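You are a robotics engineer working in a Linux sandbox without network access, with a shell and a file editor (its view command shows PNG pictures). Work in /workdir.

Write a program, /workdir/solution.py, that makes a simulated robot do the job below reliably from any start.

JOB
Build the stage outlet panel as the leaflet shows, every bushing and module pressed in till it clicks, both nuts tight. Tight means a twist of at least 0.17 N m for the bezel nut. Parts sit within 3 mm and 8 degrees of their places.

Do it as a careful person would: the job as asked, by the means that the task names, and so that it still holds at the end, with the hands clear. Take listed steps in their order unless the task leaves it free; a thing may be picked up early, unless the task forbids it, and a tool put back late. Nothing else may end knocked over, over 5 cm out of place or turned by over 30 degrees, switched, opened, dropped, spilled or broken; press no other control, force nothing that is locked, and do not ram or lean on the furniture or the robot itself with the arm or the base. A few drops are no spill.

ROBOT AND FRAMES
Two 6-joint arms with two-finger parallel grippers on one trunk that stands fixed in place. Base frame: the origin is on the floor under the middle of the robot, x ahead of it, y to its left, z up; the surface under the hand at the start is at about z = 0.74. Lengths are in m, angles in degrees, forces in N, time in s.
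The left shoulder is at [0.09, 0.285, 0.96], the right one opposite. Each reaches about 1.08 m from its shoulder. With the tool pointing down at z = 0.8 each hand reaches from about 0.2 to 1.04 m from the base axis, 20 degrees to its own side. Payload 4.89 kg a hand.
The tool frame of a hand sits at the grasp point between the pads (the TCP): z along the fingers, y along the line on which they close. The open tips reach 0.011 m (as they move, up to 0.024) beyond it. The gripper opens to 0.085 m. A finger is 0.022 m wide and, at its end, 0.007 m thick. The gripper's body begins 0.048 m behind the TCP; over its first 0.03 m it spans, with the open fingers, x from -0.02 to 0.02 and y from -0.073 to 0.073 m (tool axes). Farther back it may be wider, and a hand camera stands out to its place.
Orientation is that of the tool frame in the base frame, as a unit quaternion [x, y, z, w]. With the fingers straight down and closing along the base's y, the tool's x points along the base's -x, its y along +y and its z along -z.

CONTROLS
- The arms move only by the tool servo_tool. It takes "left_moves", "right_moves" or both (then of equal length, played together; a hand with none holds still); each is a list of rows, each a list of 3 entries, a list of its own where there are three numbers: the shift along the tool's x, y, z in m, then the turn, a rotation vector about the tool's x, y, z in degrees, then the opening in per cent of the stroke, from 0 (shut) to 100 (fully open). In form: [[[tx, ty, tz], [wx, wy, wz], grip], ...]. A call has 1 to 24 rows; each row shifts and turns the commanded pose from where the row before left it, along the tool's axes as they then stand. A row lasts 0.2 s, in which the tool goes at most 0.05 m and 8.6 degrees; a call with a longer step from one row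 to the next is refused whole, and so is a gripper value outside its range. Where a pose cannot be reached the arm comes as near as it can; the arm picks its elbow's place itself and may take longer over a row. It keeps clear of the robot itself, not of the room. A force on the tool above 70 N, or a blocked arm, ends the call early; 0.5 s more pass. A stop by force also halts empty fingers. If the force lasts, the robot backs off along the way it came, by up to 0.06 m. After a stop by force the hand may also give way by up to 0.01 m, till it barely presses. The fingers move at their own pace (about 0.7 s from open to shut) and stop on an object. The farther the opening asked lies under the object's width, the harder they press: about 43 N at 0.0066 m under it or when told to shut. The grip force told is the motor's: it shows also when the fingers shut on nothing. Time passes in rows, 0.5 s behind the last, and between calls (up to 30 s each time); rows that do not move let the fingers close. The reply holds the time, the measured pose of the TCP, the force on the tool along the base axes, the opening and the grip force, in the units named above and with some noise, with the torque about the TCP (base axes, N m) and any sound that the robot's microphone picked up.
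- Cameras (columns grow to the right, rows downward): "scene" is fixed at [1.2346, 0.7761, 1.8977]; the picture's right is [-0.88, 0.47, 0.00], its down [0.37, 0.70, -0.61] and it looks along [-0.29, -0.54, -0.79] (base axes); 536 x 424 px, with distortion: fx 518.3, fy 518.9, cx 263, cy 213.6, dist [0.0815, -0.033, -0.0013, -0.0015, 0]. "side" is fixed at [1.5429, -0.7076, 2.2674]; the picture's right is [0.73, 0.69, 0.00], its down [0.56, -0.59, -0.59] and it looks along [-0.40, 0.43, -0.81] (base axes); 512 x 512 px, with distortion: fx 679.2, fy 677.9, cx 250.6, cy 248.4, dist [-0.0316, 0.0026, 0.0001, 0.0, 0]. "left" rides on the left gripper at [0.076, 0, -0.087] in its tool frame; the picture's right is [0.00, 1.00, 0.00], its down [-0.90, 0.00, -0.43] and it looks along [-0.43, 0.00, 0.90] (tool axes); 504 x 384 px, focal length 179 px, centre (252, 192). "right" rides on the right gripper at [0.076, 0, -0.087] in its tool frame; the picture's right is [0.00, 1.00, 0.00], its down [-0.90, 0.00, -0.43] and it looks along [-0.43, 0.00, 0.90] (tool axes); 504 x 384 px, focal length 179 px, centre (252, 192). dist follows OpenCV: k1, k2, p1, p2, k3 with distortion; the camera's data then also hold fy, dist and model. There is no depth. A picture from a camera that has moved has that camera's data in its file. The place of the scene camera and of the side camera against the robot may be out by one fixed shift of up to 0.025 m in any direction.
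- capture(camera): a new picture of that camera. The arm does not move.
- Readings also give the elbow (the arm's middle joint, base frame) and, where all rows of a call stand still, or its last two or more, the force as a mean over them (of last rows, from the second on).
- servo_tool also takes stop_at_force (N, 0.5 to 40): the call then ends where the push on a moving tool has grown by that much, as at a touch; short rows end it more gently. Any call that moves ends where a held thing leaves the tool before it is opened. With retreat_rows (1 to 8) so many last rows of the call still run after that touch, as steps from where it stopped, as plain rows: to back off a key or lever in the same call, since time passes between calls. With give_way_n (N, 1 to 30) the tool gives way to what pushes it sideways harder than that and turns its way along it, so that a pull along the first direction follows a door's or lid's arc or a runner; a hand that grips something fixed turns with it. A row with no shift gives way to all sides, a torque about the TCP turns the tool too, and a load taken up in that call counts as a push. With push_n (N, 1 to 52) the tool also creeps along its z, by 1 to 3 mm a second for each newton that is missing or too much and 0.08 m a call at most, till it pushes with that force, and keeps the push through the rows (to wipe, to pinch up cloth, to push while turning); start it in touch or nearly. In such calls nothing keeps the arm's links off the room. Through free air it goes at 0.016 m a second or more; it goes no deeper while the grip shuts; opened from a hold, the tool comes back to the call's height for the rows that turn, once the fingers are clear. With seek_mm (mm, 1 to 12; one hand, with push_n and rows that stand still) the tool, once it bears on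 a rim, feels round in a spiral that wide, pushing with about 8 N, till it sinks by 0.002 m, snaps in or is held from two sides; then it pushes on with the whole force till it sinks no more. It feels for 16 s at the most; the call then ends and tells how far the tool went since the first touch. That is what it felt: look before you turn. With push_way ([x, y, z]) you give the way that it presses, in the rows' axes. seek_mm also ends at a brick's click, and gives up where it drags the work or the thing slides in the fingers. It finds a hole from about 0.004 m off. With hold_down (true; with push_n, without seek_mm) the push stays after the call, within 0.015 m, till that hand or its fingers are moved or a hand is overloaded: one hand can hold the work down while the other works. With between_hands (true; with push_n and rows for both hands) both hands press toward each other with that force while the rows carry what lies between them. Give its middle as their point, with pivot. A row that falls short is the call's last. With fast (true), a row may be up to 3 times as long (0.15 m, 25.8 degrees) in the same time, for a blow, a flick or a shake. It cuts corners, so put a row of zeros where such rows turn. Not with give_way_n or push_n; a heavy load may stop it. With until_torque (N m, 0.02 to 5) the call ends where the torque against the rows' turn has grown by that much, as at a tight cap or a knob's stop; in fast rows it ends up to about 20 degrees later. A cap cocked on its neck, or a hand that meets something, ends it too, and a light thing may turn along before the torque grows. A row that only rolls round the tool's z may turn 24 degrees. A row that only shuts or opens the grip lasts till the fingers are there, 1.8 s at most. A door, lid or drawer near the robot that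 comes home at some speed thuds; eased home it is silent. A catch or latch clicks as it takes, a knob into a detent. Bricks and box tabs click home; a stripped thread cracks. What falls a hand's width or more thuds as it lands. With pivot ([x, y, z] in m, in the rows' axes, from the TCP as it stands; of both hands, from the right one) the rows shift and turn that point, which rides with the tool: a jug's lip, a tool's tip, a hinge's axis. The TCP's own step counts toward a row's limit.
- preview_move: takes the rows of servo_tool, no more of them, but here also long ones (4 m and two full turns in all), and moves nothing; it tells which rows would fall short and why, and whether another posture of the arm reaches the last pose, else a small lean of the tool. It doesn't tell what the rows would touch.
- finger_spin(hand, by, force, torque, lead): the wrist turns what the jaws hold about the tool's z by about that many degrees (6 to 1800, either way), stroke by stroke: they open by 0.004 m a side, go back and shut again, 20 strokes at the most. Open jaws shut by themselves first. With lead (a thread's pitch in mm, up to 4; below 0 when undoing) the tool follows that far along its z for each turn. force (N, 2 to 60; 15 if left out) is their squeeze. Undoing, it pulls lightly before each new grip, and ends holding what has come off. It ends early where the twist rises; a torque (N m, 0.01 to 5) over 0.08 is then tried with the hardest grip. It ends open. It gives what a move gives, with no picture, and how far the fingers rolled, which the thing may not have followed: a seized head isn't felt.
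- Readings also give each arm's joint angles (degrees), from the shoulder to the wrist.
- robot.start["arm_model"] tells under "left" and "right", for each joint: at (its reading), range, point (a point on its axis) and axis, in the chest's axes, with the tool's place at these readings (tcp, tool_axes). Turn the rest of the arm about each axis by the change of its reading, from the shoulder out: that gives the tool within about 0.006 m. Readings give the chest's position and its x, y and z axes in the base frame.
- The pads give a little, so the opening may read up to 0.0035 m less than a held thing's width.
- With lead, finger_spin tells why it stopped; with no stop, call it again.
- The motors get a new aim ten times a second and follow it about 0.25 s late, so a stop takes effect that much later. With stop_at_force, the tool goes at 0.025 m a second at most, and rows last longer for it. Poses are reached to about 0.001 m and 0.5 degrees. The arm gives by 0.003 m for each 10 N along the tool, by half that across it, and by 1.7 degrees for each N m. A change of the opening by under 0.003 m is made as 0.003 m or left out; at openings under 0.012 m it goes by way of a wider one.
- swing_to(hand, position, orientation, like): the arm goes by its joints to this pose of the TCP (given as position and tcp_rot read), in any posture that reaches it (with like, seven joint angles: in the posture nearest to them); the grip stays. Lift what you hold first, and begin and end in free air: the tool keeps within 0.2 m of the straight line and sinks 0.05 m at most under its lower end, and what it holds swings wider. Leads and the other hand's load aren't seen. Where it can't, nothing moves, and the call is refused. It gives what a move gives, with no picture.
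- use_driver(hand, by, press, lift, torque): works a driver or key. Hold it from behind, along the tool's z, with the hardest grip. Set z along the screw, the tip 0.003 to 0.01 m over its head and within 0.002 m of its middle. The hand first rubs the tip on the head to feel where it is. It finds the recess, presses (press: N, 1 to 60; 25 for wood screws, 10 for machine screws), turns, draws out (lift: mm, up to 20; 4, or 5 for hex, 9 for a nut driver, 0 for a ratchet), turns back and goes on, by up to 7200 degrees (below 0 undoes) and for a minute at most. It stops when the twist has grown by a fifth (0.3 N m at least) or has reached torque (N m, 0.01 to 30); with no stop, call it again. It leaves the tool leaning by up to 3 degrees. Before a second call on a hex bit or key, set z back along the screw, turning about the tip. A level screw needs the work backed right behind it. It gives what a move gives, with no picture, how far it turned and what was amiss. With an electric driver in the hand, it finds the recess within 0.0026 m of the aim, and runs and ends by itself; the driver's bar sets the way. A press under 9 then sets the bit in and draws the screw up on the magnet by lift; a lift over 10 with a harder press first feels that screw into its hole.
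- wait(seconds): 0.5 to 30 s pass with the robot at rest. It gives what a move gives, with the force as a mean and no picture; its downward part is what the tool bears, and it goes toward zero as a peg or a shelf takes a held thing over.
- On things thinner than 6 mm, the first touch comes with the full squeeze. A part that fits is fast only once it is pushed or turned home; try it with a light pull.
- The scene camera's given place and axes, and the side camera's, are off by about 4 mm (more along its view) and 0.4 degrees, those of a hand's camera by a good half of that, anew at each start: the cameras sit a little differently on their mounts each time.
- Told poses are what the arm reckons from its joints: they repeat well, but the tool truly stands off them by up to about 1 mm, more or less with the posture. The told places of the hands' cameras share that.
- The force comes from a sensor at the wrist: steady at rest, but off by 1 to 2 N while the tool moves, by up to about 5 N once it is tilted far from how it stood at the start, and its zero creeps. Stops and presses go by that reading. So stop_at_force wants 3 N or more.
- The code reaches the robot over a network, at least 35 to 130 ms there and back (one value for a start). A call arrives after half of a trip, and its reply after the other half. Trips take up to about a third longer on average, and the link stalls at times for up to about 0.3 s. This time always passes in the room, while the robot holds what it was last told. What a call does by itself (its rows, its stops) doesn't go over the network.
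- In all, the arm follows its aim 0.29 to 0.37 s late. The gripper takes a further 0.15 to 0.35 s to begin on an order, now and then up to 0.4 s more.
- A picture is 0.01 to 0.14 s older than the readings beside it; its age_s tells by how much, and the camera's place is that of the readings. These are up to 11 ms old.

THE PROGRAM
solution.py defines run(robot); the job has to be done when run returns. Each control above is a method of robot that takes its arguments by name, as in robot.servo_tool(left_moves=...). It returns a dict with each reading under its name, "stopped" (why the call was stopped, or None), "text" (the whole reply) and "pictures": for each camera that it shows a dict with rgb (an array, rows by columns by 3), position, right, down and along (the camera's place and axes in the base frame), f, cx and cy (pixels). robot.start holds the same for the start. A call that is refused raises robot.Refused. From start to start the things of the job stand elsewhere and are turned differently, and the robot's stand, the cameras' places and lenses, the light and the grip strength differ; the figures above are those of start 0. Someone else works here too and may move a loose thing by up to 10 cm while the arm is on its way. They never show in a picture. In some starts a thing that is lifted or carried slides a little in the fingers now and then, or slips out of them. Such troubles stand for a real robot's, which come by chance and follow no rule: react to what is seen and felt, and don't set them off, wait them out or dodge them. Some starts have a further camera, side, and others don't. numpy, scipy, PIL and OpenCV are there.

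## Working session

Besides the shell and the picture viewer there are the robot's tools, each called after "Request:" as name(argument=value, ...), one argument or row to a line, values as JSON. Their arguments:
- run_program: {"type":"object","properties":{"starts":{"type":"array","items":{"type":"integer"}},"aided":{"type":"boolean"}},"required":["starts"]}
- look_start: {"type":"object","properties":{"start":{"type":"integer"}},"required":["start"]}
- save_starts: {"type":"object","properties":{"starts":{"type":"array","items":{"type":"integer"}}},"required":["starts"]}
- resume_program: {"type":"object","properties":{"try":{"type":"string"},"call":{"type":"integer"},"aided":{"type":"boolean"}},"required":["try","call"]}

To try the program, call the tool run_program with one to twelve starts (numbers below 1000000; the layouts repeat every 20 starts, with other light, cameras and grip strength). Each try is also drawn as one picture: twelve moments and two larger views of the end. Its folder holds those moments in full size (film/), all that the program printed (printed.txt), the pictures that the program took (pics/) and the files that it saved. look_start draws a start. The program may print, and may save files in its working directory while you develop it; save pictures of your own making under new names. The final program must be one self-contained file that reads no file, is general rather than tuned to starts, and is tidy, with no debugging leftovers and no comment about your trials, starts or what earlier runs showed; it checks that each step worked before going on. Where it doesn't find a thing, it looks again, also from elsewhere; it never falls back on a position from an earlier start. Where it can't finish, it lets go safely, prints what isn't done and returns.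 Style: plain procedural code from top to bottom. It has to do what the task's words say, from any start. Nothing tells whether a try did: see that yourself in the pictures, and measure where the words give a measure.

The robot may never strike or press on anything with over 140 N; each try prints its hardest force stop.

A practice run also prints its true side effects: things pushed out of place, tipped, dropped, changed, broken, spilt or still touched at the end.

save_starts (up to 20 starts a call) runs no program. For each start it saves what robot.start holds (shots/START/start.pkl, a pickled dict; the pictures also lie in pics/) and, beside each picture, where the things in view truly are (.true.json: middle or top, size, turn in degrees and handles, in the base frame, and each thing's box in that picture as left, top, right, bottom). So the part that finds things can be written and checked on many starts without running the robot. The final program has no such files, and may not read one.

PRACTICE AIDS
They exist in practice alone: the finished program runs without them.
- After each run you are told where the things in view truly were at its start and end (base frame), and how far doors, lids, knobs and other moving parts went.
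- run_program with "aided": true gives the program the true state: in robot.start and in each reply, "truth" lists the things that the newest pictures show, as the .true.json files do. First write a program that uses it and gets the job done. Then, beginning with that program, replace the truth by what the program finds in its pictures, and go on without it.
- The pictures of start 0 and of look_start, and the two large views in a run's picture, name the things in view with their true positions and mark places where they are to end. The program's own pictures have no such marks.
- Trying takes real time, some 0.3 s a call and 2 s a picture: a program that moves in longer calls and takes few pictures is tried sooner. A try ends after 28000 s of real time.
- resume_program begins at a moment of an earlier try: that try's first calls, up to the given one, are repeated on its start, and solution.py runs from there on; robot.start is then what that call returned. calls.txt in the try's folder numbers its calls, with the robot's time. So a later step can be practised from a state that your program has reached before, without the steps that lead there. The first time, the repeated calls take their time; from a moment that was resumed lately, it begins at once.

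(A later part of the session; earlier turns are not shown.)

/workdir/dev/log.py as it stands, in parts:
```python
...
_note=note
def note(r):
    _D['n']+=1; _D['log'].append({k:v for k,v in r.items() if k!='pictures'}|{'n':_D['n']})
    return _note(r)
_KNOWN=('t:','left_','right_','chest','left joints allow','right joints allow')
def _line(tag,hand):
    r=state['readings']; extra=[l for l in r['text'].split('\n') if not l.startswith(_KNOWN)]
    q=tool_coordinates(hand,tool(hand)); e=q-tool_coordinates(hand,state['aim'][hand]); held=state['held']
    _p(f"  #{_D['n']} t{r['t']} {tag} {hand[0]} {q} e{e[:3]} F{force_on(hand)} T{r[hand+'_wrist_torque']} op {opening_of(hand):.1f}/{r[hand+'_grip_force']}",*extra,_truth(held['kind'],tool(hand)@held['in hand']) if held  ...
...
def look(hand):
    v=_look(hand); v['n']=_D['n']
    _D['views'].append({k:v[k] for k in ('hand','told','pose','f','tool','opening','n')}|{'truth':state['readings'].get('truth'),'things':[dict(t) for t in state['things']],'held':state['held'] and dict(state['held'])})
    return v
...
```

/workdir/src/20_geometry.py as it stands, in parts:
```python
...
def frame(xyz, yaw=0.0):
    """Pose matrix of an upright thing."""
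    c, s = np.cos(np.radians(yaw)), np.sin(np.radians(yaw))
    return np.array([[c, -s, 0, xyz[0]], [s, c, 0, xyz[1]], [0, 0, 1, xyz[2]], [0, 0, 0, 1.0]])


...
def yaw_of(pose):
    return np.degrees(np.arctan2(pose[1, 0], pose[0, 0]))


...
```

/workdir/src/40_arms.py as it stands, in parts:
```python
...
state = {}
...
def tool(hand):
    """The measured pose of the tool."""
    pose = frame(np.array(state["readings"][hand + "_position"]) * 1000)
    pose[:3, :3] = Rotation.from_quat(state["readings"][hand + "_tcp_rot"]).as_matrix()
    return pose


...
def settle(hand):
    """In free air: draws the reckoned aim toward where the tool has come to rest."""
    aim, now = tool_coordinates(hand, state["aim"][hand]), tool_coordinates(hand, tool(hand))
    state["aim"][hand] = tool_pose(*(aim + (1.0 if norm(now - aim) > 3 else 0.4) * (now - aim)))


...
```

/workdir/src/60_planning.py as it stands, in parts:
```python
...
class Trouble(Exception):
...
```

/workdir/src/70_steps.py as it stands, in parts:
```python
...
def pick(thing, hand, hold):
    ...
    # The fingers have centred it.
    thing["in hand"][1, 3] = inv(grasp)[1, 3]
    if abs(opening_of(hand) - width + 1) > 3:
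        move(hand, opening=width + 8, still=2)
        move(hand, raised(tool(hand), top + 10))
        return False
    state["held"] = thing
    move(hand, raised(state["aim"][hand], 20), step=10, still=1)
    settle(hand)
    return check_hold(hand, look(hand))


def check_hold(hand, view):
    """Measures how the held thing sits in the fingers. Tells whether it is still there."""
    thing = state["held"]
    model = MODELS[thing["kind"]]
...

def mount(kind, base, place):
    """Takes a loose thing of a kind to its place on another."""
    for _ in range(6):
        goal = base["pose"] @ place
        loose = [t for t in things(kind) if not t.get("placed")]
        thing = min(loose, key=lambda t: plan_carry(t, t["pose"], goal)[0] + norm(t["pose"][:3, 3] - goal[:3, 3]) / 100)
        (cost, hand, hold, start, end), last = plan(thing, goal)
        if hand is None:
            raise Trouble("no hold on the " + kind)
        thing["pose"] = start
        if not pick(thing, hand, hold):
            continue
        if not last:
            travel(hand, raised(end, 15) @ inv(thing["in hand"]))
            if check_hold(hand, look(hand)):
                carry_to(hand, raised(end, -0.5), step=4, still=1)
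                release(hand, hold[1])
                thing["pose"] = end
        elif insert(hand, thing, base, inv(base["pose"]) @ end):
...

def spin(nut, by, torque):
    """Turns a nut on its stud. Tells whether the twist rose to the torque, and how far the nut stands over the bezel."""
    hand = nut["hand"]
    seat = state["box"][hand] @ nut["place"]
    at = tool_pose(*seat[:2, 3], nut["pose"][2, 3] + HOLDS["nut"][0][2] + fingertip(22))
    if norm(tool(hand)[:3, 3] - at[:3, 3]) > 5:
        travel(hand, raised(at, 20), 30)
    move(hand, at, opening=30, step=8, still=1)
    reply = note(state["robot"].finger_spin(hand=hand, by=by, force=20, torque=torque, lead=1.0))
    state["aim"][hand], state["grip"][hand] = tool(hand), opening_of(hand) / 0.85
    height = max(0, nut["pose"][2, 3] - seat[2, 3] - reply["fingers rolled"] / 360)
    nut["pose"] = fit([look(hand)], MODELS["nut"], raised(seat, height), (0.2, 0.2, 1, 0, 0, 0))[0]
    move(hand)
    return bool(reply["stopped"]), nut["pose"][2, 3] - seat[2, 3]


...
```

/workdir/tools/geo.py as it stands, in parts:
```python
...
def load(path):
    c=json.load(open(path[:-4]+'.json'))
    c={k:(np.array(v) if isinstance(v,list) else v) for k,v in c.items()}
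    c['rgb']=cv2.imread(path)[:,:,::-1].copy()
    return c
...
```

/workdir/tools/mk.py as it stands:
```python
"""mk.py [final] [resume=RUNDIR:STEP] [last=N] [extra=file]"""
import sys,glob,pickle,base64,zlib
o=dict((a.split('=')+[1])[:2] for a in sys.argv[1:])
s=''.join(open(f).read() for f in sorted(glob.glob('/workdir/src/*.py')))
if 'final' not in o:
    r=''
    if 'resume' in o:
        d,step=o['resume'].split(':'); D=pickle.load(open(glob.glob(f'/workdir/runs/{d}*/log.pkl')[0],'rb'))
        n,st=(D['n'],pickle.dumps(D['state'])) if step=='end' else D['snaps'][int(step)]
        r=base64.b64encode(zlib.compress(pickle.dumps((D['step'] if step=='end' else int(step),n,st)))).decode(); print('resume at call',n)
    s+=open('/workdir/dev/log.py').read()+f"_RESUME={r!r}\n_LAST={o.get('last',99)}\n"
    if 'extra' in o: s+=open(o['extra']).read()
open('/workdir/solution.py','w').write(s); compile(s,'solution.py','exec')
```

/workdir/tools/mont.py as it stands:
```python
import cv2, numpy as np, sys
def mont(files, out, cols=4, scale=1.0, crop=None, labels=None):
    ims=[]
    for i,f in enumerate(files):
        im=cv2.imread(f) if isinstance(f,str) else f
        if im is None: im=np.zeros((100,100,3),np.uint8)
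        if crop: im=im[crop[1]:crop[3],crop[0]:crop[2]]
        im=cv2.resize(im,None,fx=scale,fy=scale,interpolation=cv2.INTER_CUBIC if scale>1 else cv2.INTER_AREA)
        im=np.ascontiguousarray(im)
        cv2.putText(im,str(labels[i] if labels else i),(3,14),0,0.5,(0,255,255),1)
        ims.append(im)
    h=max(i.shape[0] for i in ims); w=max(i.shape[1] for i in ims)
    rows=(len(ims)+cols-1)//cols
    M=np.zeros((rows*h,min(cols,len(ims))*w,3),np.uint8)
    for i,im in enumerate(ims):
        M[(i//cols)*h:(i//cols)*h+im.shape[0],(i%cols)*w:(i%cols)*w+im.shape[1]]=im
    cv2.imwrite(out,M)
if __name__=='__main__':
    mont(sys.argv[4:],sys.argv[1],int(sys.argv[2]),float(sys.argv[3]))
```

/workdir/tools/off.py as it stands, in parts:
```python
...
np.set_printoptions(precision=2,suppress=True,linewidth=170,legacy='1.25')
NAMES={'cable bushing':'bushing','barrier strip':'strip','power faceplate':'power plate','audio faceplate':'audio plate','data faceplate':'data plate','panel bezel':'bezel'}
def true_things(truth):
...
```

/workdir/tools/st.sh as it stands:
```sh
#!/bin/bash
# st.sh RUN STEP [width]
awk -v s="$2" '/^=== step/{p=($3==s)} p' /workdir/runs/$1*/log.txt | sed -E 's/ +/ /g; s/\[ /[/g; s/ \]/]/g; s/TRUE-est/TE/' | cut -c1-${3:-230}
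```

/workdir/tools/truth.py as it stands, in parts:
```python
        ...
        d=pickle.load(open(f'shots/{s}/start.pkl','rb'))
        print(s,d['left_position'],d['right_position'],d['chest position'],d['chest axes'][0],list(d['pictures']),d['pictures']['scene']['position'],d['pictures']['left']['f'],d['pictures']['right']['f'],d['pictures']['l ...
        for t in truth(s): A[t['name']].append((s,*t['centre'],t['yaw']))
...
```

View /workdir/runs/011_start0/film.png

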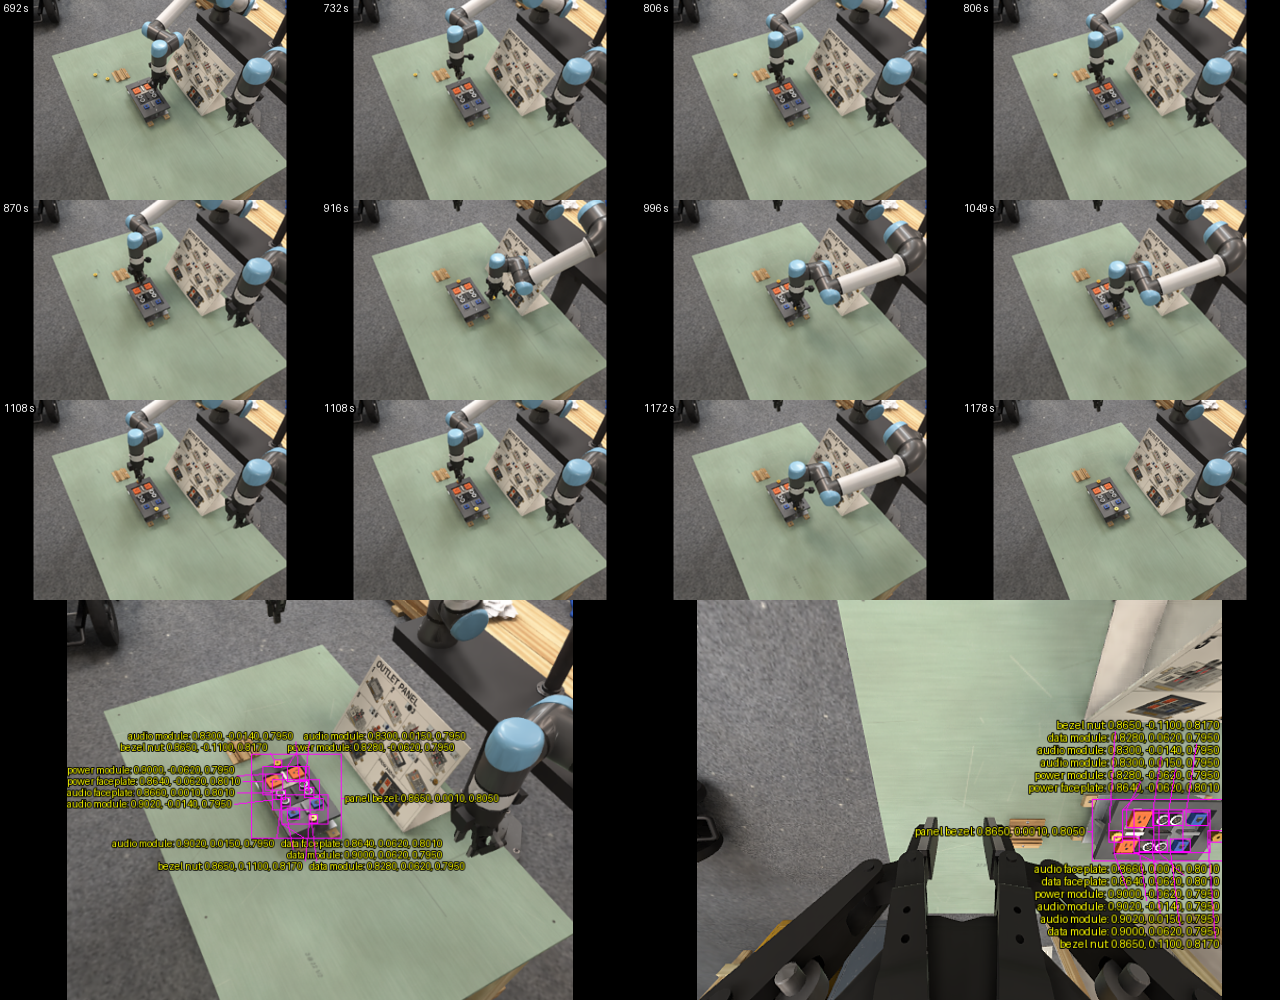

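```bash
cd /workdir && python3 - <<'E'
import pickle
D=pickle.load(open('runs/011_start0/log.pkl','rb'))
for r in D['log']:
    if 'fingers rolled' in r['text']: print(r['n'],r['t'],r['text'].split('chest axes')[1][50:].replace('\n',' | '))
p='src/60_planning.py'; s=open(p).read()
s=s.replace('''                settle(hand)
                if stopped or''','''                settle(hand)
                if stopped and held and "left the tool" in state["readings"]["stopped"]:
                    held["pose"] = frame((*(tool(hand) @ held["in hand"])[:2, 3], state["table"]), yaw_of(tool(hand) @ held["in hand"]))
                    state["held"] = None
                    look(hand)
                    raise LookupError("lost")
                if stopped or''')
open(p,'w').write(s)
p='src/70_steps.py'; s=open(p).read()
a=s.index('def mount('); b=s.index('def spin(')
body=s[a:b]
body=body.replace('def mount(','def mount1(')+'''def mount(kind, base, place):
    for _ in range(4):
        try:
            return mount1(kind, base, place)
        except LookupError as e:
            if str(e) != "lost":
                raise
    raise Trouble("lost")


'''
open(p,'w').write(s[:a]+body+s[b:])
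p='dev/log.py'; s=open(p).read()
s=s.replace("'panel bezel':'bezel'}","'panel bezel':'bezel','bezel nut':'nut'}")
s=s.replace("""    return _note(r)
""","""    _note(r)
    if 'fingers rolled' in r['text']: _line('SPIN',state['active'])
    return r
""")
open(p,'w').write(s)
E
sed -i "s/'panel bezel':'bezel'}/'panel bezel':'bezel','bezel nut':'nut'}/" tools/off.py; python3 tools/mk.py
```

```text
460 806.1 0]] | fingers rolled: 900.0 | strokes: 7
464 870.1 0]] | fingers rolled: 883.0 | strokes: 7
501 996.3 0]] | fingers rolled: 900.0 | strokes: 7
505 1040.0 0]] | fingers rolled: 682.0 | strokes: 5
511 1097.7 0]] | fingers rolled: 594.0 | strokes: 6 | stopped: the twist at the wrist rose to the torque asked for
518 1148.3 0]] | fingers rolled: 347.0 | strokes: 5 | stopped: the twist at the wrist rose to the torque asked for
525 1172.1 0]] | fingers rolled: 1.0 | strokes: 2 | stopped: the twist at the wrist rose to the torque asked for
```

Request:
run_program(
  starts=[1,2,3,4,5,6,7,8,9,10],
  aided=true,
)

```text
start 1: the program ran to its end; ended at 960 s after 513 calls; force stops 0; side effects: none; picture: runs/012_start1/film.png
truly, at the start (base frame, m): barrier strip middle [0.935, -0.275, 0.765], turned 90.0 degrees; barrier strip middle [0.895, -0.275, 0.765], turned 90.0 degrees; power faceplate middle [1.003, 0.29, 0.751], turned 73.0 degrees; audio faceplate middle [0.872, 0.422, 0.751], turned 88.0 degrees; data faceplate middle [0.906, 0.192, 0.751], turned 89.0 degrees; panel bezel middle [0.745, -0.349, 0.745], turned 95.0 degrees; cable bushing middle [0.858, -0.181, 0.749], turned 104.0 degrees; cable bushing middle [0.732, -0.088, 0.749], turned 65.0 degrees; cable bushing middle [0.707, 0.063, 0.749], turned 62.0 degrees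; power module middle [0.769, 0.127, 0.756], turned 90.0 degrees; power module middle [0.759, 0.194, 0.756], turned 83.0 degrees; audio module middle [0.815, 0.297, 0.756], turned 120.0 degrees; audio module middle [0.756, 0.303, 0.756], turned 77.0 degrees; audio module middle [0.702, 0.259, 0.756], turned 76.0 degrees; audio module middle [0.747, 0.245, 0.756], turned 97.0 degrees; data module middle [0.642, 0.287, 0.756], turned 59.0 degrees
truly, at the end (base frame, m): barrier strip middle [0.865, -0.031, 0.775], turned 0.0 degrees; barrier strip middle [0.865, 0.031, 0.775], turned 0.0 degrees; power faceplate middle [0.865, -0.062, 0.801], turned 90.0 degrees; audio faceplate middle [0.866, 0.0, 0.801], turned 90.0 degrees; data faceplate middle [0.865, 0.062, 0.801], turned 90.0 degrees; panel bezel middle [0.865, 0.0, 0.805], turned 90.0 degrees; cable bushing middle [0.865, -0.062, 0.757], turned -166.0 degrees; cable bushing middle [0.865, 0.0, 0.757], turned 4.0 degrees; cable bushing middle [0.865, 0.062, 0.757], turned 137.0 degrees; power module middle [0.901, -0.062, 0.795], turned 90.0 degrees; power module middle [0.829, -0.062, 0.795], turned 91.0 degrees; audio module middle [0.902, -0.014, 0.795], turned 90.0 degrees; audio module middle [0.83, -0.014, 0.795], turned 89.0 degrees; audio module middle [0.83, 0.015, 0.795], turned 90.0 degrees; audio module middle [0.902, 0.015, 0.795], turned 89.0 degrees; data module middle [0.901, 0.062, 0.795], turned 90.0 degrees
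EXC Trouble('the nut is not in') step 19

start 2: the program ran to its end; ended at 680 s after 414 calls; force stops 0; side effects: op power plate is still touched; op power1 is still touched; picture: runs/012_start2/film.png
truly, at the start (base frame, m): barrier strip middle [0.935, -0.275, 0.765], turned 90.0 degrees; barrier strip middle [0.895, -0.275, 0.765], turned 90.0 degrees; power faceplate middle [0.872, 0.295, 0.751], turned 92.0 degrees; audio faceplate middle [0.989, 0.391, 0.751], turned 97.0 degrees; data faceplate middle [0.925, 0.191, 0.751], turned 71.0 degrees; panel bezel middle [0.768, -0.338, 0.745], turned 91.0 degrees; cable bushing middle [0.857, -0.14, 0.749], turned 118.0 degrees; cable bushing middle [0.712, -0.089, 0.749], turned 76.0 degrees; cable bushing middle [0.753, 0.035, 0.749], turned 65.0 degrees; power module middle [0.736, 0.19, 0.756], turned 85.0 degrees; power module middle [0.652, 0.201, 0.756], turned 115.0 degrees; audio module middle [0.799, 0.17, 0.756], turned 117.0 degrees; audio module middle [0.827, 0.373, 0.756], turned 65.0 degrees; audio module middle [0.76, 0.251, 0.756], turned 76.0 degrees; audio module middle [0.663, 0.315, 0.756], turned 105.0 degrees; data module middle [0.816, 0.421, 0.756], turned 85.0 degrees
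truly, at the end (base frame, m): barrier strip middle [0.865, -0.031, 0.776], turned 0.0 degrees; barrier strip middle [0.864, 0.031, 0.776], turned 0.0 degrees; power faceplate middle [0.668, -0.345, 0.776], turned 91.0 degrees; audio faceplate middle [0.865, 0.002, 0.801], turned 90.0 degrees; data faceplate middle [0.865, 0.062, 0.801], turned 90.0 degrees; panel bezel middle [0.768, -0.338, 0.745], turned 91.0 degrees; cable bushing middle [0.865, 0.0, 0.757], turned 88.0 degrees; cable bushing middle [0.865, -0.062, 0.757], turned 2.0 degrees; cable bushing middle [0.865, 0.062, 0.757], turned -25.0 degrees; power module middle [0.832, -0.059, 0.772], turned 100.0 degrees; power module middle [0.704, -0.347, 0.77], turned 91.0 degrees; audio module middle [0.901, -0.013, 0.795], turned 90.0 degrees; audio module middle [0.829, 0.016, 0.795], turned 90.0 degrees; audio module middle [0.901, 0.016, 0.795], turned 89.0 degrees; audio module middle [0.829, -0.013, 0.795], turned 89.0 degrees; data module middle [0.829, 0.062, 0.795], turned 90.0 degrees
EXC Trouble('the right arm did not get where it was sent') step 17

start 3: the program ran to its end; ended at 410 s after 239 calls; force stops 0; side effects: op data plate is still touched; picture: runs/012_start3/film.png
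truly, at the start (base frame, m): barrier strip middle [0.935, -0.275, 0.765], turned 90.0 degrees; barrier strip middle [0.895, -0.275, 0.765], turned 90.0 degrees; power faceplate middle [0.903, 0.296, 0.751], turned 90.0 degrees; audio faceplate middle [0.892, 0.427, 0.751], turned 79.0 degrees; data faceplate middle [0.877, 0.198, 0.751], turned 74.0 degrees; panel bezel middle [0.769, -0.294, 0.745], turned 86.0 degrees; cable bushing middle [0.717, -0.063, 0.749], turned 88.0 degrees; cable bushing middle [0.772, -0.081, 0.749], turned 108.0 degrees; cable bushing middle [0.744, 0.017, 0.749], turned 75.0 degrees; power module middle [0.679, 0.057, 0.756], turned 96.0 degrees; power module middle [0.742, 0.134, 0.756], turned 79.0 degrees; audio module middle [0.759, 0.246, 0.756], turned 99.0 degrees; audio module middle [0.793, 0.296, 0.756], turned 115.0 degrees; audio module middle [0.675, 0.151, 0.756], turned 83.0 degrees; audio module middle [0.633, 0.269, 0.756], turned 63.0 degrees; data module middle [0.772, 0.35, 0.756], turned 55.0 degrees
truly, at the end (base frame, m): barrier strip middle [0.865, -0.03, 0.775], turned 0.0 degrees; barrier strip middle [0.865, 0.031, 0.776], turned 0.0 degrees; power faceplate middle [0.903, 0.296, 0.751], turned 90.0 degrees; audio faceplate middle [0.892, 0.427, 0.751], turned 79.0 degrees; data faceplate middle [0.866, 0.061, 0.802], turned 90.0 degrees; panel bezel middle [0.769, -0.294, 0.745], turned 86.0 degrees; cable bushing middle [0.865, 0.0, 0.757], turned 44.0 degrees; cable bushing middle [0.865, -0.062, 0.757], turned -163.0 degrees; cable bushing middle [0.865, 0.062, 0.757], turned 163.0 degrees; power module middle [0.679, 0.057, 0.756], turned 96.0 degrees; power module middle [0.742, 0.134, 0.756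], turned 79.0 degrees; audio module middle [0.759, 0.246, 0.756], turned 99.0 degrees; audio module middle [0.793, 0.296, 0.756], turned 115.0 degrees; audio module middle [0.675, 0.151, 0.756], turned 83.0 degrees; audio module middle [0.633, 0.269, 0.756], turned 63.0 degrees; data module middle [0.772, 0.35, 0.756], turned 55.0 degrees
EXC Trouble('the data plate does not go in') step 6

start 4: the program ran to its end; ended at 1177 s after 530 calls; force stops 0; side effects: none; picture: runs/012_start4/film.png
truly, at the start (base frame, m): barrier strip middle [0.935, -0.275, 0.765], turned 90.0 degrees; barrier strip middle [0.895, -0.275, 0.765], turned 90.0 degrees; power faceplate middle [0.951, 0.276, 0.751], turned 82.0 degrees; audio faceplate middle [0.923, 0.416, 0.751], turned 90.0 degrees; data faceplate middle [0.885, 0.185, 0.751], turned 84.0 degrees; panel bezel middle [0.748, -0.328, 0.745], turned 80.0 degrees; cable bushing middle [0.779, -0.092, 0.749], turned 75.0 degrees; cable bushing middle [0.728, -0.076, 0.749], turned 93.0 degrees; cable bushing middle [0.713, -0.005, 0.749], turned 123.0 degrees; power module middle [0.759, 0.138, 0.756], turned 119.0 degrees; power module middle [0.683, 0.183, 0.756], turned 73.0 degrees; audio module middle [0.81, 0.316, 0.756], turned 89.0 degrees; audio module middle [0.764, 0.328, 0.756], turned 60.0 degrees; audio module middle [0.774, 0.219, 0.756], turned 88.0 degrees; audio module middle [0.674, 0.311, 0.756], turned 60.0 degrees; data module middle [0.658, 0.267, 0.756], turned 92.0 degrees
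truly, at the end (base frame, m): barrier strip middle [0.865, -0.031, 0.776], turned 0.0 degrees; barrier strip middle [0.865, 0.031, 0.775], turned 0.0 degrees; power faceplate middle [0.866, -0.061, 0.802], turned 90.0 degrees; audio faceplate middle [0.866, 0.001, 0.801], turned 90.0 degrees; data faceplate middle [0.865, 0.061, 0.801], turned 90.0 degrees; panel bezel middle [0.864, 0.001, 0.805], turned 90.0 degrees; cable bushing middle [0.865, 0.0, 0.757], turned 120.0 degrees; cable bushing middle [0.865, -0.062, 0.757], turned -177.0 degrees; cable bushing middle [0.865, 0.062, 0.757], turned -163.0 degrees; power module middle [0.902, -0.061, 0.795], turned 90.0 degrees; power module middle [0.83, -0.061, 0.795], turned 90.0 degrees; audio module middle [0.902, 0.015, 0.795], turned 90.0 degrees; audio module middle [0.83, -0.014, 0.795], turned 90.0 degrees; audio module middle [0.902, -0.014, 0.795], turned 89.0 degrees; audio module middle [0.83, 0.015, 0.795], turned 88.0 degrees; data module middle [0.829, 0.061, 0.794], turned 90.0 degrees

start 5: the program ran to its end; ended at 1201 s after 503 calls; force stops 0; side effects: none; picture: runs/012_start5/film.png
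truly, at the start (base frame, m): barrier strip middle [0.935, -0.275, 0.765], turned 90.0 degrees; barrier strip middle [0.895, -0.275, 0.765], turned 90.0 degrees; power faceplate middle [0.89, 0.295, 0.751], turned 90.0 degrees; audio faceplate middle [0.954, 0.405, 0.751], turned 115.0 degrees; data faceplate middle [0.942, 0.21, 0.751], turned 97.0 degrees; panel bezel middle [0.747, -0.272, 0.745], turned 86.0 degrees; cable bushing middle [0.775, -0.105, 0.749], turned 112.0 degrees; cable bushing middle [0.771, -0.023, 0.749], turned 90.0 degrees; cable bushing middle [0.724, 0.063, 0.749], turned 95.0 degrees; power module middle [0.75, 0.153, 0.756], turned 76.0 degrees; power module middle [0.671, 0.119, 0.756], turned 94.0 degrees; audio module middle [0.779, 0.23, 0.756], turned 119.0 degrees; audio module middle [0.641, 0.244, 0.756], turned 68.0 degrees; audio module middle [0.672, 0.191, 0.756], turned 91.0 degrees; audio module middle [0.68, 0.324, 0.756], turned 60.0 degrees; data module middle [0.832, 0.435, 0.756], turned 67.0 degrees
truly, at the end (base frame, m): barrier strip middle [0.865, -0.031, 0.775], turned 0.0 degrees; barrier strip middle [0.865, 0.031, 0.776], turned 0.0 degrees; power faceplate middle [0.865, -0.062, 0.801], turned 90.0 degrees; audio faceplate middle [0.866, 0.0, 0.801], turned 90.0 degrees; data faceplate middle [0.864, 0.061, 0.801], turned 90.0 degrees; panel bezel middle [0.865, 0.0, 0.805], turned 90.0 degrees; cable bushing middle [0.865, -0.062, 0.757], turned -158.0 degrees; cable bushing middle [0.865, 0.0, 0.757], turned 135.0 degrees; cable bushing middle [0.865, 0.062, 0.757], turned 6.0 degrees; power module middle [0.901, -0.062, 0.795], turned 91.0 degrees; power module middle [0.829, -0.062, 0.795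], turned 90.0 degrees; audio module middle [0.902, -0.014, 0.795], turned 90.0 degrees; audio module middle [0.902, 0.015, 0.795], turned 89.0 degrees; audio module middle [0.83, -0.014, 0.795], turned 90.0 degrees; audio module middle [0.83, 0.015, 0.795], turned 89.0 degrees; data module middle [0.828, 0.061, 0.795], turned 90.0 degrees

start 6: the program ran to its end; ended at 1231 s after 512 calls; force stops 0; side effects: none; picture: runs/012_start6/film.png
truly, at the start (base frame, m): barrier strip middle [0.935, -0.275, 0.765], turned 90.0 degrees; barrier strip middle [0.895, -0.275, 0.765], turned 90.0 degrees; power faceplate middle [0.875, 0.294, 0.751], turned 87.0 degrees; audio faceplate middle [0.943, 0.375, 0.751], turned 89.0 degrees; data faceplate middle [0.885, 0.196, 0.751], turned 97.0 degrees; panel bezel middle [0.73, -0.317, 0.745], turned 94.0 degrees; cable bushing middle [0.714, -0.051, 0.749], turned 80.0 degrees; cable bushing middle [0.766, -0.123, 0.749], turned 108.0 degrees; cable bushing middle [0.777, 0.015, 0.749], turned 93.0 degrees; power module middle [0.766, 0.125, 0.756], turned 95.0 degrees; power module middle [0.671, 0.127, 0.756], turned 67.0 degrees; audio module middle [0.734, 0.192, 0.756], turned 112.0 degrees; audio module middle [0.664, 0.196, 0.756], turned 95.0 degrees; audio module middle [0.769, 0.324, 0.756], turned 59.0 degrees; audio module middle [0.595, 0.285, 0.756], turned 118.0 degrees; data module middle [0.651, 0.268, 0.756], turned 75.0 degrees
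truly, at the end (base frame, m): barrier strip middle [0.865, -0.031, 0.775], turned 0.0 degrees; barrier strip middle [0.864, 0.031, 0.775], turned 0.0 degrees; power faceplate middle [0.865, -0.062, 0.801], turned 90.0 degrees; audio faceplate middle [0.866, 0.0, 0.801], turned 90.0 degrees; data faceplate middle [0.865, 0.061, 0.801], turned 90.0 degrees; panel bezel middle [0.865, 0.0, 0.805], turned 90.0 degrees; cable bushing middle [0.865, 0.062, 0.757], turned -11.0 degrees; cable bushing middle [0.865, -0.062, 0.757], turned -162.0 degrees; power module middle [0.901, -0.061, 0.795], turned 90.0 degrees; power module middle [0.829, -0.062, 0.795], turned 90.0 degrees; audio module middle [0.902, -0.014, 0.795], turned 89.0 degrees; audio module middle [0.83, -0.014, 0.795], turned 90.0 degrees; audio module middle [0.902, 0.015, 0.795], turned 90.0 degrees; audio module middle [0.83, 0.015, 0.795], turned 90.0 degrees; data module middle [0.829, 0.061, 0.795], turned 91.0 degrees; data module middle [0.901, 0.062, 0.795], turned 90.0 degrees

start 7: the program ran to its end; ended at 279 s after 157 calls; force stops 0; side effects: none; picture: runs/012_start7/film.png
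truly, at the start (base frame, m): barrier strip middle [0.935, -0.275, 0.765], turned 90.0 degrees; barrier strip middle [0.895, -0.275, 0.765], turned 90.0 degrees; power faceplate middle [0.956, 0.297, 0.751], turned 92.0 degrees; audio faceplate middle [0.923, 0.426, 0.751], turned 95.0 degrees; data faceplate middle [1.013, 0.134, 0.751], turned 76.0 degrees; panel bezel middle [0.752, -0.301, 0.745], turned 86.0 degrees; cable bushing middle [0.681, -0.071, 0.749], turned 109.0 degrees; cable bushing middle [0.779, -0.044, 0.749], turned 88.0 degrees; cable bushing middle [0.71, 0.007, 0.749], turned 108.0 degrees; power module middle [0.828, 0.209, 0.756], turned 73.0 degrees; power module middle [0.685, 0.193, 0.756], turned 122.0 degrees; audio module middle [0.853, 0.146, 0.756], turned 92.0 degrees; audio module middle [0.842, 0.336, 0.756], turned 88.0 degrees; audio module middle [0.834, 0.286, 0.756], turned 112.0 degrees; audio module middle [0.721, 0.326, 0.756], turned 60.0 degrees; data module middle [0.784, 0.298, 0.756], turned 108.0 degrees
truly, at the end (base frame, m): barrier strip middle [0.865, -0.031, 0.776], turned 0.0 degrees; barrier strip middle [0.865, 0.031, 0.776], turned 0.0 degrees; power faceplate middle [0.956, 0.297, 0.751], turned 92.0 degrees; audio faceplate middle [0.923, 0.426, 0.751], turned 95.0 degrees; data faceplate middle [1.013, 0.134, 0.751], turned 76.0 degrees; panel bezel middle [0.752, -0.301, 0.745], turned 86.0 degrees; cable bushing middle [0.865, -0.062, 0.757], turned 17.0 degrees; cable bushing middle [0.865, 0.0, 0.757], turned 147.0 degrees; cable bushing middle [0.865, 0.062, 0.758], turned 166.0 degrees; power module middle [0.828, 0.209, 0.756], turned 73.0 degrees; power module middle [0.685, 0.193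, 0.756], turned 122.0 degrees; audio module middle [0.853, 0.146, 0.756], turned 92.0 degrees; audio module middle [0.842, 0.336, 0.756], turned 88.0 degrees; audio module middle [0.834, 0.286, 0.756], turned 112.0 degrees; audio module middle [0.721, 0.326, 0.756], turned 60.0 degrees; data module middle [0.784, 0.298, 0.756], turned 108.0 degrees
EXC Trouble('no hold on the data plate') step 6

start 8: the program ran to its end; ended at 278 s after 157 calls; force stops 0; side effects: none; picture: runs/012_start8/film.png
truly, at the start (base frame, m): barrier strip middle [0.935, -0.275, 0.765], turned 90.0 degrees; barrier strip middle [0.895, -0.275, 0.765], turned 90.0 degrees; power faceplate middle [0.882, 0.286, 0.751], turned 112.0 degrees; audio faceplate middle [0.937, 0.419, 0.751], turned 81.0 degrees; data faceplate middle [1.005, 0.109, 0.751], turned 125.0 degrees; panel bezel middle [0.762, -0.329, 0.745], turned 87.0 degrees; cable bushing middle [0.738, -0.139, 0.749], turned 92.0 degrees; cable bushing middle [0.747, -0.051, 0.749], turned 82.0 degrees; cable bushing middle [0.707, 0.043, 0.749], turned 91.0 degrees; power module middle [0.768, 0.139, 0.756], turned 74.0 degrees; power module middle [0.671, 0.131, 0.756], turned 91.0 degrees; audio module middle [0.873, 0.196, 0.756], turned 56.0 degrees; audio module middle [0.676, 0.19, 0.756], turned 78.0 degrees; audio module middle [0.762, 0.254, 0.756], turned 74.0 degrees; audio module middle [0.609, 0.26, 0.756], turned 108.0 degrees; data module middle [0.671, 0.273, 0.756], turned 99.0 degrees
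truly, at the end (base frame, m): barrier strip middle [0.865, -0.031, 0.776], turned 0.0 degrees; barrier strip middle [0.865, 0.031, 0.775], turned 0.0 degrees; power faceplate middle [0.882, 0.286, 0.751], turned 112.0 degrees; audio faceplate middle [0.937, 0.419, 0.751], turned 81.0 degrees; data faceplate middle [1.005, 0.109, 0.751], turned 125.0 degrees; panel bezel middle [0.762, -0.329, 0.745], turned 87.0 degrees; cable bushing middle [0.865, 0.0, 0.757], turned 61.0 degrees; cable bushing middle [0.865, -0.062, 0.758], turned 168.0 degrees; cable bushing middle [0.865, 0.062, 0.757], turned -179.0 degrees; power module middle [0.768, 0.139, 0.756], turned 74.0 degrees; power module middle [0.671, 0.131, 0.756], turned 91.0 degrees; audio module middle [0.873, 0.196, 0.756], turned 56.0 degrees; audio module middle [0.676, 0.19, 0.756], turned 78.0 degrees; audio module middle [0.762, 0.254, 0.756], turned 74.0 degrees; audio module middle [0.609, 0.26, 0.756], turned 108.0 degrees; data module middle [0.671, 0.273, 0.756], turned 99.0 degrees
EXC Trouble('no hold on the data plate') step 6

start 9: the program ran to its end; ended at 187 s after 101 calls; force stops 0; side effects: none; picture: runs/012_start9/film.png
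truly, at the start (base frame, m): barrier strip middle [0.935, -0.275, 0.765], turned 90.0 degrees; barrier strip middle [0.895, -0.275, 0.765], turned 90.0 degrees; power faceplate middle [0.91, 0.304, 0.751], turned 95.0 degrees; audio faceplate middle [0.876, 0.433, 0.751], turned 82.0 degrees; data faceplate middle [0.939, 0.202, 0.751], turned 77.0 degrees; panel bezel middle [0.728, -0.331, 0.745], turned 93.0 degrees; cable bushing middle [0.739, -0.136, 0.749], turned 82.0 degrees; cable bushing middle [0.753, -0.019, 0.749], turned 92.0 degrees; cable bushing middle [0.679, -0.029, 0.749], turned 82.0 degrees; power module middle [0.813, 0.186, 0.756], turned 114.0 degrees; power module middle [0.693, 0.193, 0.756], turned 83.0 degrees; audio module middle [0.72, 0.117, 0.756], turned 65.0 degrees; audio module middle [0.754, 0.31, 0.756], turned 65.0 degrees; audio module middle [0.803, 0.323, 0.756], turned 105.0 degrees; audio module middle [0.755, 0.24, 0.756], turned 107.0 degrees; data module middle [0.672, 0.308, 0.756], turned 71.0 degrees
truly, at the end (base frame, m): barrier strip middle [0.935, -0.275, 0.765], turned 90.0 degrees; barrier strip middle [0.895, -0.275, 0.765], turned 90.0 degrees; power faceplate middle [0.91, 0.304, 0.751], turned 95.0 degrees; audio faceplate middle [0.876, 0.433, 0.751], turned 82.0 degrees; data faceplate middle [0.939, 0.202, 0.751], turned 77.0 degrees; panel bezel middle [0.728, -0.331, 0.745], turned 93.0 degrees; cable bushing middle [0.765, -0.115, 0.749], turned 158.0 degrees; cable bushing middle [0.865, 0.062, 0.757], turned 2.0 degrees; cable bushing middle [0.865, -0.062, 0.757], turned -9.0 degrees; power module middle [0.813, 0.186, 0.756], turned 114.0 degrees; power module middle [0.693, 0.193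, 0.756], turned 83.0 degrees; audio module middle [0.72, 0.117, 0.756], turned 65.0 degrees; audio module middle [0.754, 0.31, 0.756], turned 65.0 degrees; audio module middle [0.803, 0.323, 0.756], turned 105.0 degrees; audio module middle [0.755, 0.24, 0.756], turned 107.0 degrees; data module middle [0.672, 0.308, 0.756], turned 71.0 degrees
EXC Trouble('no hold on the bushing') step 3

start 10: the program ran to its end; ended at 270 s after 152 calls; force stops 0; side effects: none; picture: runs/012_start10/film.png
truly, at the start (base frame, m): barrier strip middle [0.935, -0.275, 0.765], turned 90.0 degrees; barrier strip middle [0.895, -0.275, 0.765], turned 90.0 degrees; power faceplate middle [0.991, 0.271, 0.751], turned 65.0 degrees; audio faceplate middle [0.886, 0.417, 0.751], turned 105.0 degrees; data faceplate middle [1.01, 0.117, 0.751], turned 126.0 degrees; panel bezel middle [0.744, -0.309, 0.745], turned 82.0 degrees; cable bushing middle [0.729, -0.066, 0.749], turned 95.0 degrees; cable bushing middle [0.744, -0.014, 0.749], turned 80.0 degrees; cable bushing middle [0.764, 0.123, 0.749], turned 76.0 degrees; power module middle [0.84, 0.202, 0.756], turned 101.0 degrees; power module middle [0.691, 0.157, 0.756], turned 51.0 degrees; audio module middle [0.753, 0.234, 0.756], turned 109.0 degrees; audio module middle [0.75, 0.287, 0.756], turned 76.0 degrees; audio module middle [0.771, 0.176, 0.756], turned 97.0 degrees; audio module middle [0.68, 0.242, 0.756], turned 80.0 degrees; data module middle [0.772, 0.375, 0.756], turned 74.0 degrees
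truly, at the end (base frame, m): barrier strip middle [0.866, -0.031, 0.775], turned 0.0 degrees; barrier strip middle [0.866, 0.031, 0.776], turned 0.0 degrees; power faceplate middle [0.991, 0.271, 0.751], turned 65.0 degrees; audio faceplate middle [0.886, 0.417, 0.751], turned 105.0 degrees; data faceplate middle [1.01, 0.117, 0.751], turned 126.0 degrees; panel bezel middle [0.744, -0.309, 0.745], turned 82.0 degrees; cable bushing middle [0.865, -0.062, 0.757], turned -174.0 degrees; cable bushing middle [0.865, 0.0, 0.757], turned 93.0 degrees; cable bushing middle [0.865, 0.062, 0.757], turned 31.0 degrees; power module middle [0.84, 0.202, 0.756], turned 101.0 degrees; power module middle [0.691, 0.157, 0.756], turned 51.0 degrees; audio module middle [0.753, 0.234, 0.756], turned 109.0 degrees; audio module middle [0.75, 0.287, 0.756], turned 76.0 degrees; audio module middle [0.771, 0.176, 0.756], turned 97.0 degrees; audio module middle [0.68, 0.242, 0.756], turned 80.0 degrees; data module middle [0.772, 0.375, 0.756], turned 74.0 degrees
EXC Trouble('no hold on the data plate') step 6
```

```bash
cd /workdir; for s in 1 2 3 4 5 6 7 8 9 10; do echo "-- $s $(tail -1 runs/012_start$s/log.txt)"; awk '/^=== step/{st=$3" "$4} /stopped|thud|search|heard: [^s]/{print st":"$0}' runs/012_start$s/log.txt | grep -v "twist at the wrist" | sed -E 's/ +/ /g; s/e\[.*T\[[^]]*\]//' | cut -c1-210; done
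```

```text
-- 1 END real 909s
19 nut: #467 t872.5 travel r [1010.1 -289.1 875.5 29.7 23.1 11. ]  op 10.8/0.0 heard: thud stopped in row 8 (right hand): the held thing left the tool; the commanded pose is now the measured one 
19 nut: fit/search nut [472] [1035. -321.9 739.6] y0.0 t0.0 d[-0.8 -1. 0. 0. 0. 0. ] q0.78
19 nut: fit/search nut [491] [716.4 47.2 739.6] y-0.0 t0.0 d[-0.6 3.4 0. 0. 0. -0. ] q0.62
19 nut: fit/search nut [497] [717.2 39.5 739.6] y-0.0 t0.0 d[ 0.3 -2.1 0. 0. 0. -0. ] q0.65
-- 2 END real 683s
2 bushing: fit/search bushing [76] [ 704.5 -158.2 739.7] y0.0 t0.0 d[ 0.5 -0.3 0. 0. 0. 0. ] q0.79 TRUE-est [-0.5 -0.8 0.3] yaw -13.0 tilt 0
-- 3 END real 436s
-- 4 END real 1114s
3 bushing: #101 t191.7 pick r [777.4 -92. 775.3 15.1 14.6 3.7]  op 38.1/0.1 stopped in row 4 (right hand): the force on the tool changed by as much as was asked; the commanded pose now lies on the row's line, a
-- 5 END real 1071s
-- 6 END real 1116s
-- 7 END real 325s
-- 8 END real 314s
-- 9 END real 239s
2 bushing: #79 t156.3 travel r [ 799.6 -101.2 852.5 43.4 -0.1 -0. ]  op 21.2/0.1 stopped in row 9 (right hand): the held thing left the tool; the commanded pose is now the measured one TRUE-est [-35.2 -14. -79.
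-- 10 END real 294s
```

```bash
cd /workdir && tools/st.sh 012_start3 6 200 | head -30
```

```text
=== step 6 data plate at call 152 real 316s
PLAN data plate at [876.2 197.8 739.3] y-16.1 t0.0 cost 0.9 left last True (0.0s) w40 pitch 0 [876.2 197.8 773.5 -16.1 0. 0.] [864.9 62.3 823.4 -0.1 0. 0.]
 #153 t279.1 travel r [699.4 -449.8 1059.9 0.1 -0.1 0.1] e[-0.6 0.2 -0.1] F[-0.2 0.6 -0.3] T[-0.08, -0.02, 0.0] op 12.7/0.1 
 #154 t283.1 travel l [929.7 183.2 849.9 -15.9 -0.3 0.2] e[0.6 0.6 0.6] F[0.2 0.1 -0.3] T[-0.02, 0.03, 0.01] op 48.0/0.2 
 fit/locate data plate [155] [876.1 197.5 739.1] y-16.0 t0.0 d[-0.1 -0.3 -0.2 0. 0. 0.] q0.87 TE [0.9 0.5 0.4] yaw -16.0 tilt 0
 #156 t285.3 travel l [876.6 197.1 791. -15.9 0.4 0.1] e[0.5 -0.4 0.2] F[0.7 -0.1 0.2] T[0.02, 0.09, 0.01] op 48.0/0.0 
 fit/locate data plate [157] [877. 197.4 739.] y-16.0 t0.0 d[0.9 0.2 -0.1 0. 0. 0.1] q0.90 TE [0. 0.6 0.5] yaw -16.0 tilt 0
 fit/locate data plate [155, 157] [876.8 197.3 739.1] y-16.0 t0.0 d[-0.1 -0.1 0. 0. 0. -0.] q0.86 TE [0.2 0.7 0.4] yaw -16.0 tilt 0
 #158 t287.4 pick l [876.5 197.1 773.5 -15.9 0.4 0.1] e[-0.3 -0.2 0.3] F[0.4 0.4 0.4] T[-0.06, 0.07, 0.01] op 48.0/0.0 
 #159 t289.0 pick l [876.5 197.1 773.6 -15.9 -0. -0.3] e[-0.3 -0.2 0.4] F[1.2 0.1 0.1] T[-0.02, 0.12, 0.02] op 40.0/35.0 
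 #160 t290.6 pick l [876.5 197. 793.2 -15.9 -0.2 -0.3] e[-0.3 -0.3 -0.] F[0.2 0.3 -1.2] T[-0.04, 0.04, 0.0] op 40.0/35.4 TE [0.3 0.3 0.8] yaw -16.0 tilt 0
 fit/check_hold data plate [161] [876.7 197.2 758.7] y-16.0 t0.2 d[-0. 0.5 0. 0.1 -0.3 0.] q0.93 TE [-0.7 -0.2 0.8] yaw -16.0 tilt 0
 #162 t294.2 travel l [864. 62.1 859.8 -0.1 -0.2 -0.3] e[-0.5 0.3 -0.1] F[0.2 0.6 -0.4] T[-0.09, 0.04, 0.01] op 40.0/35.6 TE [-0.1 -0.3 -5.8] yaw 0.0 tilt 0
 fit/check_hold data plate [163] [863.5 61.7 825.2] y-0.1 t0.5 d[-0.6 -0.6 -0. 0. -0.4 0.1] q0.54 TE [0.6 0.3 -5.7] yaw 0.0 tilt 0
 fit/insert box [163] [864.7 0.2 739.3] y0.2 t0.0 d[0.1 0.2 -0. 0. 0. 0.2] q0.78
 #164 t296.4 travel l [864.9 62.7 832.8 -0.1 -0.6 -0.6] e[-0.3 0.1 -0.1] F[0.1 0.3 -0.4] T[-0.07, 0.0, 0.03] op 40.0/35.4 TE [0.8 0.8 -6.8] yaw 0.0 tilt 1
 fit/check_hold data plate [165] [864.7 62.6 798.2] y0.2 t0.7 d[0.5 0.4 -0.1 -0. -0.6 0.3] q0.53 TE [0.5 0.4 -5.7] yaw 0.0 tilt 1
 fit/insert box [163, 165] [864.8 0.2 739.3] y0.2 t0.0 d[0.1 0. -0. 0. 0. -0.] q0.76
 #166 t298.0 carry_to l [865.1 62.6 832.3 -0. -1.1 -0.3] e[-0.1 0.3 0.4] F[-0.2 -0.1 0.4] T[0.04, -0.06, 0.0] op 40.0/35.3 TE [0.5 0.4 -6.2] yaw 0.0 tilt 1
 #167 t300.0 carry_to l [865.7 62.4 830.5 -0.1 -1.1 -0.2] e[0.5 0.1 4.6] F[-0.7 -0.5 6.9] T[0.2, 0.05, 0.03] op 40.0/35.2 TE [-0.1 -0.4 -5.4] yaw 0.0 tilt 0
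 #168 t301.1 carry_to l [865.7 62.4 831. -0.1 -1.3 -0.5] e[-0.2 0.1 -0.9] F[0.1 0.3 -0.8] T[-0.04, 0.03, 0.01] op 40.0/35.0 TE [-0.1 -0.4 -5.9] yaw 0.0 tilt 0
 #169 t302.9 carry_to l [866.2 62.4 830.4 -0.1 -1.1 -0.3] e[0.3 0.1 4.5] F[-0.6 -1.1 6.7] T[0.18, 0.08, -0.01] op 40.0/35.1 TE [0.4 -0.4 -5.3] yaw 0.0 tilt 0
 #170 t304.1 carry_to l [865.4 62.6 832.1 -0.1 -1.3 -0.6] e[-0.2 -0.3 0.2] F[0.8 -1.5 -2.] T[-0.18, 0.15, 0.06] op 40.0/35.5 TE [0.2 0.5 -6.] yaw 0.0 tilt 0
 #171 t306.0 carry_to l [865.7 62.5 830.3 -0.1 -1.3 -0.3] e[0.1 -0.4 4.4] F[-1. 0.5 7.1] T[-0.29, 0.12, 0.0] op 40.0/35.1 TE [-0.1 -0.5 -5.2] yaw 0.0 tilt 0
 #172 t307.2 carry_to l [864.6 62.5 831.9 -0.1 -1.1 -0.5] e[-0.3 -0.4 -0.] F[1.6 -1.2 -1.] T[-0.08, 0.09, -0.01] op 40.0/35.4 TE [-0. 0.5 -5.8] yaw 0.0 tilt 0
 #173 t309.0 carry_to l [865.3 62.4 830.3 -0.1 -1.1 -0.3] e[0.4 -0.5 4.4] F[-1.8 1. 8.1] T[0.21, 0.0, -0.01] op 40.0/35.5 TE [0.3 -0.4 -5.2] yaw 0.0 tilt 0
 #174 t310.1 carry_to l [864.6 62.2 832.3 -0.1 -1.3 -0.5] e[0.1 -0.1 0.4] F[0. 0. -0.7] T[0.0, -0.06, -0.01] op 40.0/34.6 TE [0. -0.2 -6.2] yaw 0.0 tilt 0
 #175 t312.1 carry_to l [865. 62.1 830.2 -0.1 -1.3 -0.5] e[0.5 -0.2 4.3] F[-1.4 -0.7 6.7] T[-0.05, 0.03, 0.02] op 40.0/35.7 TE [0.6 -0.1 -6.1] yaw 0.0 tilt 0
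 #176 t313.3 carry_to l [865.3 61.4 831.9 -0.1 -1.3 -0.3] e[0.4 -0.3 -0.] F[0.4 -0.2 -1.3] T[0.03, 0.07, 0.01] op 40.0/34.8 TE [0.3 -0.4 -5.8] yaw 0.0 tilt 0
 #177 t315.0 carry_to l [865.5 61.1 830.2 -0.1 -1.3 -0.5] e[0.6 -0.6 4.3] F[-0.3 0. 4.9] T[0.1, 0.12, -0.04] op 40.0/35.4 TE [0.1 -0.1 -5.1] yaw 0.0 tilt 0
```

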